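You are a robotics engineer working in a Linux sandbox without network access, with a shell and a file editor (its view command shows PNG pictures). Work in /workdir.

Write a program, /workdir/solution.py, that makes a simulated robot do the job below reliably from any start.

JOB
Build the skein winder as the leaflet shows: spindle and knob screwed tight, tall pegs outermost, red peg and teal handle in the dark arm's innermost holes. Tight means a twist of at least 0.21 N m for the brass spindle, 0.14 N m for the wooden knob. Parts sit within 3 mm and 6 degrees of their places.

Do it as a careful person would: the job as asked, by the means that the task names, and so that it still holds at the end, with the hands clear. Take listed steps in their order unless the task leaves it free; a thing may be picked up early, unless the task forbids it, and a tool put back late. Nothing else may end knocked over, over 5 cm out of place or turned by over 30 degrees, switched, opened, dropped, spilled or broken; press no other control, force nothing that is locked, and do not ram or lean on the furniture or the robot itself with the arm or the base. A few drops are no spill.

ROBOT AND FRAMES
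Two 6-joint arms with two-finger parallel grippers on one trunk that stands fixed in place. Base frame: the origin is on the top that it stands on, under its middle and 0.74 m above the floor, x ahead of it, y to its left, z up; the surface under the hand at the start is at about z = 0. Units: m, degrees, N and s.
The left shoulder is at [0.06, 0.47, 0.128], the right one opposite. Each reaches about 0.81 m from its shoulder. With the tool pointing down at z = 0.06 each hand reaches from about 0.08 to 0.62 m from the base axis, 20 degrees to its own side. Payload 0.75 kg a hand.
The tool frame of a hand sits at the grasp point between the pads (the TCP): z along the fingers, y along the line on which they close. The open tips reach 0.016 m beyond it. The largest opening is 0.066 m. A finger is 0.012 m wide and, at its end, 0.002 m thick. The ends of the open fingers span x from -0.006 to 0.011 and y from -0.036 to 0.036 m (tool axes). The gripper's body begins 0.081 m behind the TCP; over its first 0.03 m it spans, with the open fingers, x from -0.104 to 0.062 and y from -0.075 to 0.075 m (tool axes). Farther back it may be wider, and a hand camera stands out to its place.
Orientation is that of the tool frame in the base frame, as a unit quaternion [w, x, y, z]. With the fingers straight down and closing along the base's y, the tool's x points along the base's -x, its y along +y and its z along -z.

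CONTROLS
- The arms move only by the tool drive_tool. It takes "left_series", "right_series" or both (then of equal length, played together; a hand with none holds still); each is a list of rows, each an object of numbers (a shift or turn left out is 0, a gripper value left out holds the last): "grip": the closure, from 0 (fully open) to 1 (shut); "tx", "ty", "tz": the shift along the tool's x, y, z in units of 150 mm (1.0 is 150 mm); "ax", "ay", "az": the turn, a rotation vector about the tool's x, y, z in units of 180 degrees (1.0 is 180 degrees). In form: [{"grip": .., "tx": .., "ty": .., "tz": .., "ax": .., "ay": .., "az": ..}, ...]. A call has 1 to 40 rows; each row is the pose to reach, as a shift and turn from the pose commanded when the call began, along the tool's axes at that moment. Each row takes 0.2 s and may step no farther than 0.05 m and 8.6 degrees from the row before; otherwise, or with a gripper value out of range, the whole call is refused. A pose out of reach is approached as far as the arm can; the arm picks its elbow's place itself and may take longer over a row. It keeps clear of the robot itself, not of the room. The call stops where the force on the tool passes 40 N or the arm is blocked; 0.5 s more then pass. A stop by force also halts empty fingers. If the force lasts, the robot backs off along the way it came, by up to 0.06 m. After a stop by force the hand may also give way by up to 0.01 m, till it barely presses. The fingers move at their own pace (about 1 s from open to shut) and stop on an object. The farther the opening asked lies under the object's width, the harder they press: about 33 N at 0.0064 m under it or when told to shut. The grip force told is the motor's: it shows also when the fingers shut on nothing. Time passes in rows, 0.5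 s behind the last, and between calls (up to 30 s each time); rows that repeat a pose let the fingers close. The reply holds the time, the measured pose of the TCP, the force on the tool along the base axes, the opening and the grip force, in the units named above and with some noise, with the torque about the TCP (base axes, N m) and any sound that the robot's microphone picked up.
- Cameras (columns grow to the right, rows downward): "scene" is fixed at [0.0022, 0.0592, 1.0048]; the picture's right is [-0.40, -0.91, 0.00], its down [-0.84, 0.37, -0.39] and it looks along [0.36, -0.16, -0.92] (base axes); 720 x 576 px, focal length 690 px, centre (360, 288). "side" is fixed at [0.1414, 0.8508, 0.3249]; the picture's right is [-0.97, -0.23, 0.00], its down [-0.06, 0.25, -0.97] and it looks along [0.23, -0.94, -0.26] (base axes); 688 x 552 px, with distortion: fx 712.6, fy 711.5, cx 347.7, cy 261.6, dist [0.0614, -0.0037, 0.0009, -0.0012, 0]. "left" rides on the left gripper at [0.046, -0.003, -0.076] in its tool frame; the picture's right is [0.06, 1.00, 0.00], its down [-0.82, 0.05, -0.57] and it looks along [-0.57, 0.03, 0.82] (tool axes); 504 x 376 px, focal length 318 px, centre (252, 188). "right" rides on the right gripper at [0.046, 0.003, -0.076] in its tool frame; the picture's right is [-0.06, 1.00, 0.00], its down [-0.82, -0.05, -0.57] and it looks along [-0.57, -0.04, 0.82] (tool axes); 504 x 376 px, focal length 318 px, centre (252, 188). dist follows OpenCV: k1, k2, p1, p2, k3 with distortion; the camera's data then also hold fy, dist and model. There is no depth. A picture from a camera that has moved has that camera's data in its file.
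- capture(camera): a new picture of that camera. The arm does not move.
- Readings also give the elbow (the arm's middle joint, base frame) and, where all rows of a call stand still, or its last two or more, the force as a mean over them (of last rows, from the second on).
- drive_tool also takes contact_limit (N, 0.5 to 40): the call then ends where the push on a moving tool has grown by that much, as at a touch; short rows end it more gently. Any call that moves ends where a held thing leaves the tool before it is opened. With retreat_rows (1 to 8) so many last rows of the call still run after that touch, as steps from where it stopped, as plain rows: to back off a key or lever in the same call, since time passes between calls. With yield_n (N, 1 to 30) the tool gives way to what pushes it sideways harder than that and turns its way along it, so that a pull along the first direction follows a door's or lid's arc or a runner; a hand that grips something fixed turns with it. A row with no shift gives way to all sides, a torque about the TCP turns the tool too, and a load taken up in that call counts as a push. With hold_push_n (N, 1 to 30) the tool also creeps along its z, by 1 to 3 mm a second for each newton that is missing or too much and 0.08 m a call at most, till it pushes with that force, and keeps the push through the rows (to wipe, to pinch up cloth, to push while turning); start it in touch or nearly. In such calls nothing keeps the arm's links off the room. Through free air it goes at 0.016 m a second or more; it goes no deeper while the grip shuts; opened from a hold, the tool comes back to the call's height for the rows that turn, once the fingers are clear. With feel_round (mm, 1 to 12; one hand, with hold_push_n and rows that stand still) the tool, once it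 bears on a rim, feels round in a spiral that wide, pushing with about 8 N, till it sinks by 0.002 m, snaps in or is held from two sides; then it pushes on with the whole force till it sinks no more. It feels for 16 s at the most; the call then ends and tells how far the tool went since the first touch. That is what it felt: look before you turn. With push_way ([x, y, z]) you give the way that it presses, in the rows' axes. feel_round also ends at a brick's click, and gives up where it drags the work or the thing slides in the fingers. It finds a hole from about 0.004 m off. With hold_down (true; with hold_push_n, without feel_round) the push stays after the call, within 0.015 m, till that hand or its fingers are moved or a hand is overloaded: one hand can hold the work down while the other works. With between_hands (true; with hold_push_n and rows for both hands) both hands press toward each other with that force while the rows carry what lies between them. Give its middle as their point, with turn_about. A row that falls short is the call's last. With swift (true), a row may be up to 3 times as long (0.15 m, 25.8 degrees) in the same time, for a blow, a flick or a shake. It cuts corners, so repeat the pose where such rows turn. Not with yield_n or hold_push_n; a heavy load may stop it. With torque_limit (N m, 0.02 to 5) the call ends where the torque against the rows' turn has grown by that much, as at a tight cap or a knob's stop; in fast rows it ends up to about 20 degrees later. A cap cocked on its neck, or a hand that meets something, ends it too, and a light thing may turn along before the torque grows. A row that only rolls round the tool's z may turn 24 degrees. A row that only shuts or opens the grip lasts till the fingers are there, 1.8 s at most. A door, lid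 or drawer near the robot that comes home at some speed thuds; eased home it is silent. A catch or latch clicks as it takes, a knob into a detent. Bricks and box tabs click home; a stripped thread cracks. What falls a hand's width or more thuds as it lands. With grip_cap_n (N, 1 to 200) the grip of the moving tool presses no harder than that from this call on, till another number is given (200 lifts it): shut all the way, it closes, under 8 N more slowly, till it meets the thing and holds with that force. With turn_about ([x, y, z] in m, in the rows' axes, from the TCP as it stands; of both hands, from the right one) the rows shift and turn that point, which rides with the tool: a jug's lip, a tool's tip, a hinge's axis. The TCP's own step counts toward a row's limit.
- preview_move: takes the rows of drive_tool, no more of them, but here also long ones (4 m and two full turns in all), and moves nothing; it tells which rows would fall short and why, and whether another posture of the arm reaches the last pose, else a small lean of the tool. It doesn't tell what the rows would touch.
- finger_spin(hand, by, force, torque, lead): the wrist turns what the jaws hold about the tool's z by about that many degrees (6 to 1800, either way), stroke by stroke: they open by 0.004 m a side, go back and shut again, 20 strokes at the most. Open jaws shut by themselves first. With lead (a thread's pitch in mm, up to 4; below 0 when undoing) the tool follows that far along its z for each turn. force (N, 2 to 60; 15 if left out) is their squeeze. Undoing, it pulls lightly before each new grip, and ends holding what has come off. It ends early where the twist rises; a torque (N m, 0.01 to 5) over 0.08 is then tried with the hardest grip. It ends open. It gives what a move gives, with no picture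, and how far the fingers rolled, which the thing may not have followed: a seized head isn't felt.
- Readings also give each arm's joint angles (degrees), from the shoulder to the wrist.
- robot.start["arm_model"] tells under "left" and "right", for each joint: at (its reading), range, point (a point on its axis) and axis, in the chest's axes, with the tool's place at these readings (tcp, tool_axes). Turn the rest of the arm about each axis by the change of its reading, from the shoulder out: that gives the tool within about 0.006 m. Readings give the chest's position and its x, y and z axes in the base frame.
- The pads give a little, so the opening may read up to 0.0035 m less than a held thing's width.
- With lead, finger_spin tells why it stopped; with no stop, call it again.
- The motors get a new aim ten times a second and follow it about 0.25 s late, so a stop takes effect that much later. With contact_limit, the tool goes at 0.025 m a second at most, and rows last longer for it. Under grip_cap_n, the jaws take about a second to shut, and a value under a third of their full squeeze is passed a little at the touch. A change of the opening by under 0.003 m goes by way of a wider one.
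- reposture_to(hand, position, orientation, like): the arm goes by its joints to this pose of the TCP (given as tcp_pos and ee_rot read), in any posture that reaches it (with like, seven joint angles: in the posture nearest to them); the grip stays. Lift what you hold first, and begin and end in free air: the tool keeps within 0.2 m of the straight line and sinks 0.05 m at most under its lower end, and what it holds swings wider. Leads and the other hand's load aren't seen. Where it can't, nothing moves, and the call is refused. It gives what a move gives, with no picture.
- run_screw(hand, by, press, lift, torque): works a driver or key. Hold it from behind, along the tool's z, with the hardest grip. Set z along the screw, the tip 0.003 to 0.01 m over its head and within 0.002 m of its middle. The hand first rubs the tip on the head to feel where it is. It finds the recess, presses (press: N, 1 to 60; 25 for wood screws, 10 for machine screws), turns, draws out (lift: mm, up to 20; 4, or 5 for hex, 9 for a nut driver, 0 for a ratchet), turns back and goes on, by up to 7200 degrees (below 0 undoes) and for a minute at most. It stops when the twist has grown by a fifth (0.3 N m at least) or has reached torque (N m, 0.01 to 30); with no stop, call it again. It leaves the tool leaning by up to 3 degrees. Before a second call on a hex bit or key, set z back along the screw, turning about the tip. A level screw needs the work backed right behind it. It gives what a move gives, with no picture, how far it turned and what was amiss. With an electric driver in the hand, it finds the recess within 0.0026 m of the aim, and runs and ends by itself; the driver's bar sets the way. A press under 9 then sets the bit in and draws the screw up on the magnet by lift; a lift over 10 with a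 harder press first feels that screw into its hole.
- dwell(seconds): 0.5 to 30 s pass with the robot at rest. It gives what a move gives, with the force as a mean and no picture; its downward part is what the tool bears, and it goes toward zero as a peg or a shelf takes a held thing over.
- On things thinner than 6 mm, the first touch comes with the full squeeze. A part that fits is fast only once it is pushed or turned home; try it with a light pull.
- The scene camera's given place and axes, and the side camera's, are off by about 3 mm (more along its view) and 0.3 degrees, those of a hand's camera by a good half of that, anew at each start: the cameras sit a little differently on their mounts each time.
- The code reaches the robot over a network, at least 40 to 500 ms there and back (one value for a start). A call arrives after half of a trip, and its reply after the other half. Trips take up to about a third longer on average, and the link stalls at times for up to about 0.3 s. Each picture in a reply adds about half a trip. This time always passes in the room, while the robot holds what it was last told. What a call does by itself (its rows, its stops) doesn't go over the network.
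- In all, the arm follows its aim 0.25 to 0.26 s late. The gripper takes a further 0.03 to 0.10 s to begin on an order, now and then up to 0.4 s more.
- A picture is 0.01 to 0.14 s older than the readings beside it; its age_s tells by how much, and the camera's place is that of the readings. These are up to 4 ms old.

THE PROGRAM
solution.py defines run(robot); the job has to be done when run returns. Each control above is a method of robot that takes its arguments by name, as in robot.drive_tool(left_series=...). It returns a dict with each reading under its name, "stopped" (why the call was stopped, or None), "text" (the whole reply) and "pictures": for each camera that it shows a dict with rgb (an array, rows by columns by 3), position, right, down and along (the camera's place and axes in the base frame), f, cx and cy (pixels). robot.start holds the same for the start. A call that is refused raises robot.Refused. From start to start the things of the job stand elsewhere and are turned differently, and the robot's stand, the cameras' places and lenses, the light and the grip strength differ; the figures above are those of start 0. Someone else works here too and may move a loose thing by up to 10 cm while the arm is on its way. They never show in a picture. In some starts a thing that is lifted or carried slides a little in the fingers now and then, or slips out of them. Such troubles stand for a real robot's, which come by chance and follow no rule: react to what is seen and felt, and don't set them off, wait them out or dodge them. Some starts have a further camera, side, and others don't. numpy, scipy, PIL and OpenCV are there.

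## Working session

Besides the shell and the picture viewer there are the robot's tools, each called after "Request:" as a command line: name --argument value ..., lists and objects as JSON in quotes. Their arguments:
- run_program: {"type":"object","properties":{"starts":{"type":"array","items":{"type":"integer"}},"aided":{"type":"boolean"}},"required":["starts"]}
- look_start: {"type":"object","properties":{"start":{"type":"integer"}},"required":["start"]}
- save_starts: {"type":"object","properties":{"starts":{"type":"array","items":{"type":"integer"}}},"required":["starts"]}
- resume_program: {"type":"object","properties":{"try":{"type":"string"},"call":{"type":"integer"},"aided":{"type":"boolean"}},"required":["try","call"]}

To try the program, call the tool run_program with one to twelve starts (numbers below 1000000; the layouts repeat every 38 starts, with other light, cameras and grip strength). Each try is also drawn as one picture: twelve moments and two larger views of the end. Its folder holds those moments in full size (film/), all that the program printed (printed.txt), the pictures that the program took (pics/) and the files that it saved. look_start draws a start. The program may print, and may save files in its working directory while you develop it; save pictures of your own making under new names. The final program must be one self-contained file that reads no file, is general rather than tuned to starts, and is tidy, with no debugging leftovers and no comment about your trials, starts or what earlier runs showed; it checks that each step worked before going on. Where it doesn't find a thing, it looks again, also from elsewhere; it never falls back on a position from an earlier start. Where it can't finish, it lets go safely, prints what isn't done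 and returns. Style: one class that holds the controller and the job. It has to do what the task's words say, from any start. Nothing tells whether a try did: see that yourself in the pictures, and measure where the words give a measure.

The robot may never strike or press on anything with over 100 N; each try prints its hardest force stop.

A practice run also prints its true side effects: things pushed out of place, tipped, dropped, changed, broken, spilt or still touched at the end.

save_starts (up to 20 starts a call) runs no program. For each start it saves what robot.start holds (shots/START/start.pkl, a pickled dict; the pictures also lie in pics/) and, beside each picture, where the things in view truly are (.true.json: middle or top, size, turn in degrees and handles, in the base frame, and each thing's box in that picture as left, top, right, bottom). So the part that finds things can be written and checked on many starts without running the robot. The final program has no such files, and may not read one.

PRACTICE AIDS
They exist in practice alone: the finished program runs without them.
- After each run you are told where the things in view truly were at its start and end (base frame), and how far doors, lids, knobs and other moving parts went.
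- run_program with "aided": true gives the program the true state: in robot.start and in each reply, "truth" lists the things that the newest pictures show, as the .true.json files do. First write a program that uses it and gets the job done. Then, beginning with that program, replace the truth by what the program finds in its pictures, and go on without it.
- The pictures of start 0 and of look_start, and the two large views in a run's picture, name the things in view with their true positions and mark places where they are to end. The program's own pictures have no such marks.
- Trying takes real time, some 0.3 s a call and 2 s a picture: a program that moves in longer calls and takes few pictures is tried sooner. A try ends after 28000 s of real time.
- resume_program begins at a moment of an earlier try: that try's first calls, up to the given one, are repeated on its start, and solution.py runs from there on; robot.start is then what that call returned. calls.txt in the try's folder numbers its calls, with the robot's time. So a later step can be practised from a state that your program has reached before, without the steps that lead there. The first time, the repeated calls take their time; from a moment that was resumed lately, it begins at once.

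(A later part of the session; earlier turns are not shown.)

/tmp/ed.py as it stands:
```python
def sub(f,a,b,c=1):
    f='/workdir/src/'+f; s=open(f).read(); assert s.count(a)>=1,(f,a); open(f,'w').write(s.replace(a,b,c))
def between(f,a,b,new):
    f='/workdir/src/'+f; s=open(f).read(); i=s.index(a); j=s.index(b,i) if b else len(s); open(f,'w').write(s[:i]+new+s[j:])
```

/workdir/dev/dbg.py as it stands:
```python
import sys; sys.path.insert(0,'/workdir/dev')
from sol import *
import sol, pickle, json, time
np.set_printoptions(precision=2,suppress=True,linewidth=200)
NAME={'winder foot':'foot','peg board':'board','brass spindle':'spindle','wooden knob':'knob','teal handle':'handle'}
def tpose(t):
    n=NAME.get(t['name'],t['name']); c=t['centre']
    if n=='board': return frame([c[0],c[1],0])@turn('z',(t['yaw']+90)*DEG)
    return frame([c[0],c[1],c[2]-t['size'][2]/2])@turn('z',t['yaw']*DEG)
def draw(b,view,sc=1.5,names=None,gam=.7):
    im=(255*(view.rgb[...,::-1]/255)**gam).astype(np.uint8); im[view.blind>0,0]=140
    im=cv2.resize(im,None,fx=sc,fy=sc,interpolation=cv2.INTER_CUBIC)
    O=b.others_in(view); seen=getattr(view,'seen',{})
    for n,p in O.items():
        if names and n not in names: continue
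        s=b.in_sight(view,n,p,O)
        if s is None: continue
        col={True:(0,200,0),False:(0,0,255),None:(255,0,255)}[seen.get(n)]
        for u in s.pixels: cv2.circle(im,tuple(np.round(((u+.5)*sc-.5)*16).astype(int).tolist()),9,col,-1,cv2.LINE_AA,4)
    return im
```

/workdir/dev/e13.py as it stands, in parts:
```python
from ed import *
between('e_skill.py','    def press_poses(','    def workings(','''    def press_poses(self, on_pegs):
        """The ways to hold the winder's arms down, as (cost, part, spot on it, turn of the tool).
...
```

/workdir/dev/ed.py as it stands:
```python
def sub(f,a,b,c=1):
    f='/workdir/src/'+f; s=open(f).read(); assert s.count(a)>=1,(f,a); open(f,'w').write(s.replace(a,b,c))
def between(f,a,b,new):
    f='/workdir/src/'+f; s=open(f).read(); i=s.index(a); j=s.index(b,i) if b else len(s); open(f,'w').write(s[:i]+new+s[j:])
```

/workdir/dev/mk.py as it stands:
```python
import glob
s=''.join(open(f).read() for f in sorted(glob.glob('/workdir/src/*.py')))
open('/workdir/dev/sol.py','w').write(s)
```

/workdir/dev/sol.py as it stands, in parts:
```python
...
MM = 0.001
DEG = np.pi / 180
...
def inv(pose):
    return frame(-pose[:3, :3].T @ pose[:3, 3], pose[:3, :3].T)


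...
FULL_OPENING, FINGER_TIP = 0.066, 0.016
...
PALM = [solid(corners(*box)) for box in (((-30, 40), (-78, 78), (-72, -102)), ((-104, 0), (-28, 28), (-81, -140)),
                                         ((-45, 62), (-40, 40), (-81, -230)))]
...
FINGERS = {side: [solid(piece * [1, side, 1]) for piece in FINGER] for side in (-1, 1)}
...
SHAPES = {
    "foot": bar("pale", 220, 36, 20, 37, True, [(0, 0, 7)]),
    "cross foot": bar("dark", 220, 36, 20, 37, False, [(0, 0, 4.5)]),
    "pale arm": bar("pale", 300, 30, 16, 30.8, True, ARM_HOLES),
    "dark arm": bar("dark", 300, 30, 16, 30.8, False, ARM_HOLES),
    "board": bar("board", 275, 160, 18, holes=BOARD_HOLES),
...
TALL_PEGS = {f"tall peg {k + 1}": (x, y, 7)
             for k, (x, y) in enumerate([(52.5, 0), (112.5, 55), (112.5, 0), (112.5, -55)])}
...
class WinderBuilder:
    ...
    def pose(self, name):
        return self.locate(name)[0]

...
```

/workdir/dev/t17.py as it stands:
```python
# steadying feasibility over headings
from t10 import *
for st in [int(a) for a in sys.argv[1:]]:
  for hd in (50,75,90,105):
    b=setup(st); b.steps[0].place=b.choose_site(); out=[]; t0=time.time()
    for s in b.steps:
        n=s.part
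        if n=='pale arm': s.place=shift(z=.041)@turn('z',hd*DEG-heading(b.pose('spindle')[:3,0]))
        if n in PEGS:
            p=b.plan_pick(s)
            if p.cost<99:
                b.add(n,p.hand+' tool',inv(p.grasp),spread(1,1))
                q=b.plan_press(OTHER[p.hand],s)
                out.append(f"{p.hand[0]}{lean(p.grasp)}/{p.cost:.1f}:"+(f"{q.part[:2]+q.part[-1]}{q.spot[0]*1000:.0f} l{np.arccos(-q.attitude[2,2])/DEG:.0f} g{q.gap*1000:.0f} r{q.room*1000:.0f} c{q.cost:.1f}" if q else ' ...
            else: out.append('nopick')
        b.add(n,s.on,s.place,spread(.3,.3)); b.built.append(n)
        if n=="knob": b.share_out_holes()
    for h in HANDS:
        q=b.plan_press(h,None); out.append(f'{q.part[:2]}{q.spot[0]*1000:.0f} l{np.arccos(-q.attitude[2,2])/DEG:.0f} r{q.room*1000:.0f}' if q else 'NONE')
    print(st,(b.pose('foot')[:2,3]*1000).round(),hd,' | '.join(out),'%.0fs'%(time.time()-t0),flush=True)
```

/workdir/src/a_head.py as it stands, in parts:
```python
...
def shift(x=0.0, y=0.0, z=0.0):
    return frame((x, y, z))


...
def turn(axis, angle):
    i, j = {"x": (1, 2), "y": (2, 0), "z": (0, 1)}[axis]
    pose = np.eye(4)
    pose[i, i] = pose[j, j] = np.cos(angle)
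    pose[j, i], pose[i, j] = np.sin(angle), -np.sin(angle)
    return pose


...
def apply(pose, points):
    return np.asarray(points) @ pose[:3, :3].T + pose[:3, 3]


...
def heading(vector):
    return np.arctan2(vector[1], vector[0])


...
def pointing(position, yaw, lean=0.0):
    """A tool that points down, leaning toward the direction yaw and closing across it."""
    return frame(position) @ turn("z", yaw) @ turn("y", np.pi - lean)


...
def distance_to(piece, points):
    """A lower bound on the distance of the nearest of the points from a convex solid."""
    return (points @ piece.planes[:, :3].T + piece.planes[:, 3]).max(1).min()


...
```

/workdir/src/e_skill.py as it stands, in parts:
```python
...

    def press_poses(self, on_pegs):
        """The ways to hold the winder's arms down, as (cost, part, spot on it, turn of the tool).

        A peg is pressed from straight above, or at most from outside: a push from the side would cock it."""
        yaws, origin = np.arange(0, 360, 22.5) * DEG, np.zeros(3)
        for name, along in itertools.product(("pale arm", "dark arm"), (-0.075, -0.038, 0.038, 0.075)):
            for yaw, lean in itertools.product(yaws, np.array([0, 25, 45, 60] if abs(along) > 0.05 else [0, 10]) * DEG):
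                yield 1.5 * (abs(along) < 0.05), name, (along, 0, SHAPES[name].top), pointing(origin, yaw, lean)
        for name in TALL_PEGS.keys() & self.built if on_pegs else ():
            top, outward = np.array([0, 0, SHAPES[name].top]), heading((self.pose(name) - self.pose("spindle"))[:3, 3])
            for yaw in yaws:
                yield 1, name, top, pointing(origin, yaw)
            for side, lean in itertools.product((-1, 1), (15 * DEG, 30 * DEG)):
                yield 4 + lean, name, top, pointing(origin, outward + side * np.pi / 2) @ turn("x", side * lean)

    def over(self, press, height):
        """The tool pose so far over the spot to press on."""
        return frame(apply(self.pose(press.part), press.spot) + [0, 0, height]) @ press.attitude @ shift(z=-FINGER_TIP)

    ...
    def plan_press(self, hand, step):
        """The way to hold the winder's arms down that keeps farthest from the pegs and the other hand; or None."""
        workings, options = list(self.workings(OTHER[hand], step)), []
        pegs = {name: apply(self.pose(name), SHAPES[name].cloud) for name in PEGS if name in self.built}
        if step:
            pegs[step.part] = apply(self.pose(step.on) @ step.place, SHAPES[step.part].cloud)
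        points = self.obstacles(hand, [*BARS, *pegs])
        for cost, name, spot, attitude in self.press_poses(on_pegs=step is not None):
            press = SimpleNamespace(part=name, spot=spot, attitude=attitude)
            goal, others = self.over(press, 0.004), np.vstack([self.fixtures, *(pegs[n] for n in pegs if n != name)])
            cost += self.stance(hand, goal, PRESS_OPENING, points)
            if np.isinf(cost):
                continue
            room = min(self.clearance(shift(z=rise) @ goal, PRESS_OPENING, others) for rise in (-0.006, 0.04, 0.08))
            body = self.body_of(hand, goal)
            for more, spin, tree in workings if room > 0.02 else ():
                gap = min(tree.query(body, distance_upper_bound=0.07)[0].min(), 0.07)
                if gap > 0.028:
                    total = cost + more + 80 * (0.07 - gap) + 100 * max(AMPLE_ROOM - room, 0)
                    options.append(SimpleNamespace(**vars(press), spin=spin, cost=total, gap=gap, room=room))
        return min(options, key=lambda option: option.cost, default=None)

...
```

```bash
cd /workdir/dev; python3 - <<'EOF'
from ed import *
sub('e_skill.py','turn("x", side * lean)','turn("x", -side * lean)')
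EOF
python3 mk.py; cat > t27.py <<'EOF'
from dbg import *
pegs=np.vstack([SHAPES['tall peg 1'].cloud+[x,y,.050] for x,y in ((.135,0),(-.135,0),(0,.135),(0,-.135))])
small=np.vstack([SHAPES['handle'].cloud+[0,.055,.05],SHAPES['red peg'].cloud+[0,-.055,.05]])
knob=SHAPES['knob'].cloud+[0,0,.065]
def room(T,P):
    L=apply(inv(T),P); r=[distance_to(p,L) for p in PALM]
    r+=[distance_to(p,L-[0,s*.0015,0]) for s in FINGERS for p in FINGERS[s]]
    return min(r)
for lean in (0,10,20):
  for r in (.03,.038,.046):
    out=[]
    for az in range(0,181,22):
        T=pointing((r,0,.059),az*DEG+np.pi,lean*DEG)@shift(z=-FINGER_TIP)
        out.append('%3.0f/%3.0f/%3.0f'%(room(T,pegs)/MM,room(T,small)/MM,room(T,knob)/MM))
    print(lean,'%3.0f'%(r/MM),' '.join(out))
EOF
python3 t27.py; (timeout 500 python3 t17.py 0 > a.txt 2>&1 &) ; timeout 500 python3 t17.py 22; sleep 5; cat a.txt
```

```text
0  30  34/  3/  3  27/ 10/  2  24/  8/ -1  10/  5/  2  18/ 14/  3  12/ 20/  2  29/ 21/ -0  11/ 12/ -2   7/  3/  0
0  38  26/  6/ 11  20/ 10/  9  18/ 10/  4   4/  5/  8  10/ 14/ 11   5/ 22/  9  23/ 22/  5  10/ 19/  5   7/  8/  7
0  46  18/ 10/ 18  13/ 12/ 16  13/ 13/ 10  -1/ 10/ 15   4/ 13/ 18   1/ 22/ 16  17/ 22/ 11   7/ 22/ 12   7/ 11/ 15
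10  30  18/  8/  7  11/ 10/  6  11/  7/  2  10/ -2/  2  18/  5/  3  17/ 13/  2  33/ 12/ -2  24/  4/ -5  26/  0/ -1
10  38  10/ 14/ 15   4/ 13/ 13   5/  9/  8   2/  4/  9  10/  5/ 11  10/ 16/  9  28/ 17/  3  23/ 10/  1  24/  2/  3
10  46   2/ 17/ 22  -2/ 14/ 20  -0/ 13/ 14  -3/  7/ 16   4/  5/ 18   9/ 19/ 15  24/ 19/  9  21/ 17/  8  23/  4/ 10
20  30  -1/ 15/  9  -4/ 10/  8  -5/  6/  5  10/ -2/  3  18/ -3/  4  25/  3/  1  21/  1/ -3  22/ -5/ -6  46/ -1/ -5
20  38  -8/ 22/ 17 -10/ 13/ 16 -10/  9/ 11   2/  1/ 10  10/ -3/ 11  22/  5/  8  21/  6/  1  19/ -1/ -4  44/ -1/ -0
20  46 -14/ 25/ 25 -12/ 16/ 23 -14/ 13/ 17  -4/  7/ 18   5/ -2/ 19  19/  8/ 14  24/  9/  6  20/  6/  2  41/ -1/  5
22 [250. -43.] 50 r0/0.2:pam75 l60 g70 r54 c1.2 | r24/2.1:ta10 l0 g65 r44 c2.9 | r0/-0.0:ta20 l0 g70 r60 c1.1 | r0/0.1:ta10 l0 g70 r51 c1.4 | r0/0.7:ta20 l30 g44 r60 c7.1 | r0/0.2:ta10 l0 g63 r39 c2.6 | pa-75 l25 r20 | pa75 l25 r21 8s
22 [250. -43.] 75 r24/1.8:NONE | r0/0.3:dam-75 l60 g70 r46 c1.8 | r0/0.2:ta20 l0 g70 r33 c1.8 | r0/-0.2:ta10 l0 g70 r60 c1.2 | r0/0.8:ta10 l30 g44 r60 c7.3 | r0/0.2:ta20 l0 g55 r26 c4.2 | pa-75 l25 r20 | pa-75 l25 r20 8s
22 [250. -43.] 90 r12/1.4:NONE | r0/0.4:dam-75 l25 g70 r35 c1.1 | r0/0.9:ta20 l0 g70 r36 c2.1 | r0/-0.1:ta10 l0 g70 r60 c1.3 | r0/0.8:ta10 l30 g44 r60 c7.4 | r0/0.1:ta20 l0 g49 r29 c4.4 | pa-75 l25 r21 | pa75 l25 r21 7s
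22 [250. -43.] 105 r12/0.9:dam-75 l60 g45 r54 c3.4 | r0/0.2:dam-75 l25 g70 r55 c0.5 | r12/1.3:ta10 l0 g63 r60 c2.7 | r0/-0.0:ta10 l0 g70 r60 c1.4 | r0/0.7:dam-75 l60 g55 r21 c4.6 | r0/0.1:ta10 l30 g41 r60 c7.5 | pa75 l25 r20 | pa75 l25 r20 8s
0 [310. -24.] 50 r12/0.9:pam75 l45 g69 r60 c1.8 | r24/2.8:ta10 l0 g50 r60 c4.2 | r0/-0.1:ta20 l0 g70 r60 c1.6 | r0/0.1:ta10 l0 g70 r60 c1.3 | r12/2.6:ta20 l30 g58 r60 c6.0 | r0/0.3:ta10 l0 g63 r60 c2.9 | pa-75 l25 r20 | NONE 10s
0 [310. -24.] 75 r24/2.5:dam75 l60 g30 r48 c5.9 | r0/0.2:dam-75 l25 g68 r30 c1.7 | r12/1.2:ta20 l0 g70 r60 c1.3 | r0/-0.2:ta10 l0 g70 r60 c1.2 | r12/1.6:ta10 l30 g58 r60 c6.4 | r0/0.2:ta20 l0 g60 r51 c2.7 | pa-75 l25 r20 | pa-75 l60 r21 9s
0 [310. -24.] 90 r24/2.2:NONE | r0/0.2:dam-75 l25 g70 r35 c0.7 | r12/1.8:ta20 l0 g70 r60 c2.2 | r0/-0.1:ta10 l0 g70 r60 c1.3 | r0/0.4:ta10 l30 g44 r60 c7.6 | r0/0.6:ta20 l0 g55 r42 c3.8 | pa-75 l25 r21 | NONE 9s
```

```bash
cd /workdir/dev; cat > e14.py <<'EOF'
from ed import *
between('e_skill.py','    def press_poses(','    def over(','''    def press_poses(self, inserting):
        """The ways to hold the winder's arms down, as (cost, part, spot on it, turn of the tool).

        A peg is pressed from straight above, or at most from outside: a push from the side would cock it."""
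        yaws, origin = heading(self.pose("pale arm")[:3, 0]) + np.arange(0, 360, 22.5) * DEG, np.zeros(3)
        spots = [(0, 0.075, (0, 25, 45, 60)), (1.5 if inserting else -1.5, 0.038, (0, 10))]
        for name, (cost, radius, leans), side in itertools.product(("pale arm", "dark arm"), spots, (-1, 1)):
            for yaw, lean in itertools.product(yaws, leans):
                yield cost, name, (side * radius, 0, SHAPES[name].top), pointing(origin, yaw, lean * DEG)
        for name in TALL_PEGS.keys() & self.built if inserting else ():
            top, outward = np.array([0, 0, SHAPES[name].top]), heading((self.pose(name) - self.pose("spindle"))[:3, 3])
            inner = top - 0.002 * (inv(self.pose(name)) @ turn("z", outward))[:3, 0]
            for yaw in yaws:
                yield 1, name, top, pointing(origin, yaw)
            for side, lean in itertools.product((-1, 1), (15 * DEG, 30 * DEG)):
                yield 3 + lean, name, inner, pointing(origin, outward + side * np.pi / 2) @ turn("x", -side * lean)

''')
sub('e_skill.py','self.press_poses(on_pegs=step is not None)','self.press_poses(step is not None)')
sub('e_skill.py','if gap > 0.028:','if gap > (0.028 if len(pegs) > 1 else 0.045):')
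EOF
python3 e14.py; python3 mk.py; for r in ../runs/040_*; do echo $(basename $r) $(grep -E '^t: ' $r/calls.log | tail -1) $(grep -E 'DONE (knob|handle)' $r/log.txt | sed 's/DONE//' | tr '\n' ' ') $(stat -c %y $r/log.txt | cut -c12-19) $(stat -c %y $r/state_foot.pkl | cut -c12-19); done; for r in ../runs/041_*; do grep -E 'DONE' $r/log.txt | sed 's/DONE//' | tr '\n' ' '; ls -l --time-style=+%T $r/state_{foot,knob,tall_peg_4}.pkl | cut -c25-; done; (timeout 500 python3 t17.py 0 > a.txt 2>&1 &) ; timeout 500 python3 t17.py 22; sleep 5; cat a.txt
```

```text
040_start0 772 knob t=1249 08:07:16 07:10:47
040_start10 732 knob t=1032 08:02:59 07:09:57
040_start14 991 knob t=1350 1422 handle t=2020 08:25:59 07:09:44
040_start19 852 knob t=1250 08:02:03 07:12:38
040_start2 865 knob t=1396 1366 handle t=2216 08:23:15 07:11:23
040_start22 935 knob t=1388 1406 handle t=2164 08:34:11 07:11:42
040_start24 07:50:11 07:11:45
040_start27 08:48:19 07:11:15
040_start3 927 knob t=1446 1477 handle t=2333 08:31:26 07:12:28
040_start5 853 knob t=1332 1435 handle t=2236 08:22:21 07:09:50
040_start7 948 knob t=1380 1363 handle t=2072 08:27:58 07:11:20
040_start8 1453 knob t=1888 1967 handle t=2661 08:42:36 07:10:56
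76  foot t=153 132  cross foot t=220 321  spindle t=474 379  first washer t=541 452  pale arm t=621 529  dark arm t=701 601  second washer t=778 839  knob t=1132 926  tall peg 1 t=1251 1018  tall peg 2 t=1375 1237  tall peg 3 t=1638 1470  tall peg 2 t=1971 1564  tall peg 4 t=2088 1734  red peg t=2363 1933  tall peg 1 t=2632 2092  tall peg 4 t=2916 2176  handle t=3036  290610 12:29:03 ../runs/041_start14/state_foot.pkl
 291090 12:50:48 ../runs/041_start14/state_knob.pkl
 290711 13:47:13 ../runs/041_start14/state_tall_peg_4.pkl
131  foot t=265 208  cross foot t=368 382  spindle t=668 449  first washer t=760 527  pale arm t=870 585  dark arm t=953 665  second washer t=1066 870  knob t=1419 950  tall peg 1 t=1557 1039  tall peg 2 t=1712 1223  tall peg 3 t=1983 1310  tall peg 4 t=2127 1434  red peg t=2376  289507 12:30:43 ../runs/041_start27/state_foot.pkl
 289961 12:54:34 ../runs/041_start27/state_knob.pkl
 290272 13:16:57 ../runs/041_start27/state_tall_peg_4.pkl
22 [250. -43.] 50 r0/0.2:dam-75 l60 g70 r54 c1.2 | r24/2.1:ta10 l0 g66 r33 c2.9 | r0/-0.0:ta20 l0 g70 r60 c1.1 | r0/0.1:ta10 l0 g70 r47 c1.4 | r0/0.7:ta2-2 l30 g42 r60 c6.2 | r0/0.2:ta10 l0 g66 r35 c2.4 | pa38 l0 r22 | pa38 l0 r22 8s
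22 [250. -43.] 75 r24/1.8:NONE | r0/0.3:dam-75 l45 g70 r35 c1.4 | r0/0.2:ta20 l0 g70 r31 c2.0 | r0/-0.2:ta10 l0 g70 r60 c1.1 | r0/0.8:ta1-2 l30 g42 r60 c6.4 | r0/0.2:ta20 l0 g42 r21 c5.7 | pa-75 l25 r21 | pa38 l0 r22 8s
22 [250. -43.] 90 r12/1.4:NONE | r0/0.4:dam-75 l25 g70 r35 c1.1 | r0/0.9:ta20 l0 g70 r36 c2.1 | r0/-0.1:ta10 l0 g70 r60 c1.3 | r0/0.8:ta1-2 l30 g42 r60 c6.5 | r0/0.1:ta20 l0 g49 r29 c4.4 | pa38 l0 r22 | pa38 l0 r22 7s
22 [250. -43.] 105 r12/0.9:NONE | r0/0.2:dam-75 l25 g70 r35 c0.4 | r12/1.3:ta10 l0 g59 r60 c3.0 | r0/-0.0:ta10 l0 g70 r60 c1.4 | r0/0.7:ta1-2 l30 g45 r60 c6.5 | r0/0.1:ta1-2 l30 g39 r60 c6.6 | pa38 l0 r22 | pa38 l0 r22 7s
0 [310. -24.] 50 r12/0.9:pam75 l45 g67 r60 c1.8 | r24/2.8:ta10 l0 g47 r60 c4.5 | r0/-0.1:ta20 l0 g70 r60 c1.7 | r0/0.1:ta10 l0 g70 r60 c1.3 | r12/2.6:ta2-2 l30 g56 r60 c5.1 | r0/0.3:ta10 l0 g66 r60 c2.7 | pa38 l0 r22 | NONE 10s
0 [310. -24.] 75 r24/2.5:dam75 l60 g51 r40 c6.2 | r0/0.2:dam-75 l25 g63 r34 c1.6 | r12/1.2:ta20 l0 g70 r60 c1.3 | r0/-0.2:ta10 l0 g70 r60 c1.2 | r12/1.6:ta1-2 l30 g56 r60 c5.6 | r0/0.2:ta20 l0 g66 r42 c2.4 | pa-75 l25 r21 | NONE 9s
0 [310. -24.] 90 r24/2.2:NONE | r0/0.2:dam-75 l25 g70 r35 c0.7 | r12/1.8:ta20 l0 g70 r60 c2.2 | r0/-0.1:ta10 l0 g70 r60 c1.3 | r0/0.4:ta1-2 l30 g42 r60 c6.7 | r0/0.6:ta20 l0 g55 r42 c3.8 | pa38 l0 r22 | NONE 9s
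```

```bash
cd /workdir; ls; cat solution.py; ls dev; wc -l src/*.py dev/sol.py
```

```text
dev
pics
runs
shots
solution.py
src
start0
import sys; sys.path.insert(0,'/workdir/dev')
from harness import *
@guarded
def run(b):
    b.watch=True
    b.run()
__pycache__
a.txt
b.txt
ba_006_start0.pkl
ba_006_start4.pkl
base0.py
cal1.py
cal2.py
cal3.py
cal4.py
cal5.py
cal6.py
cal7.py
cal8.py
cl.py
col.py
dbg.py
e1.py
e10.py
e11.py
e12.py
e13.py
e14.py
e2.py
e3.py
e4.py
e5.py
e6.py
e7.py
e8.py
e9.py
ed.py
fell.py
fin.py
geo.py
harness.py
jt.py
lay.py
lay2.py
lg
m0.png
m18.png
m27.png
m36.png
m9.png
mk.py
mont.py
near.py
o1.txt
o2.txt
ortho.py
pg
plot.py
rig.py
sm
sol.py
src_bak1
src_bak2
src_bak3
src_bak4
src_bak5
t1.py
t10.py
t11.py
t12.py
t13.py
t14.py
t15.py
t16.py
t17.py
t18.py
t19.py
t2.py
t20.py
t21.py
t22.py
t23.py
t24.py
t25.py
t26.py
t27.py
t3.py
t4.py
t5.py
t6.py
t7.py
t8.py
t9.py
tj.py
txt.py
v.png
v2.png
wrap.py
zoom.py
   466 src/a_head.py
   316 src/b_est.py
   187 src/c_find.py
   280 src/d_move.py
   456 src/e_skill.py
   369 src/f_job.py
  2074 dev/sol.py
  4148 total
```

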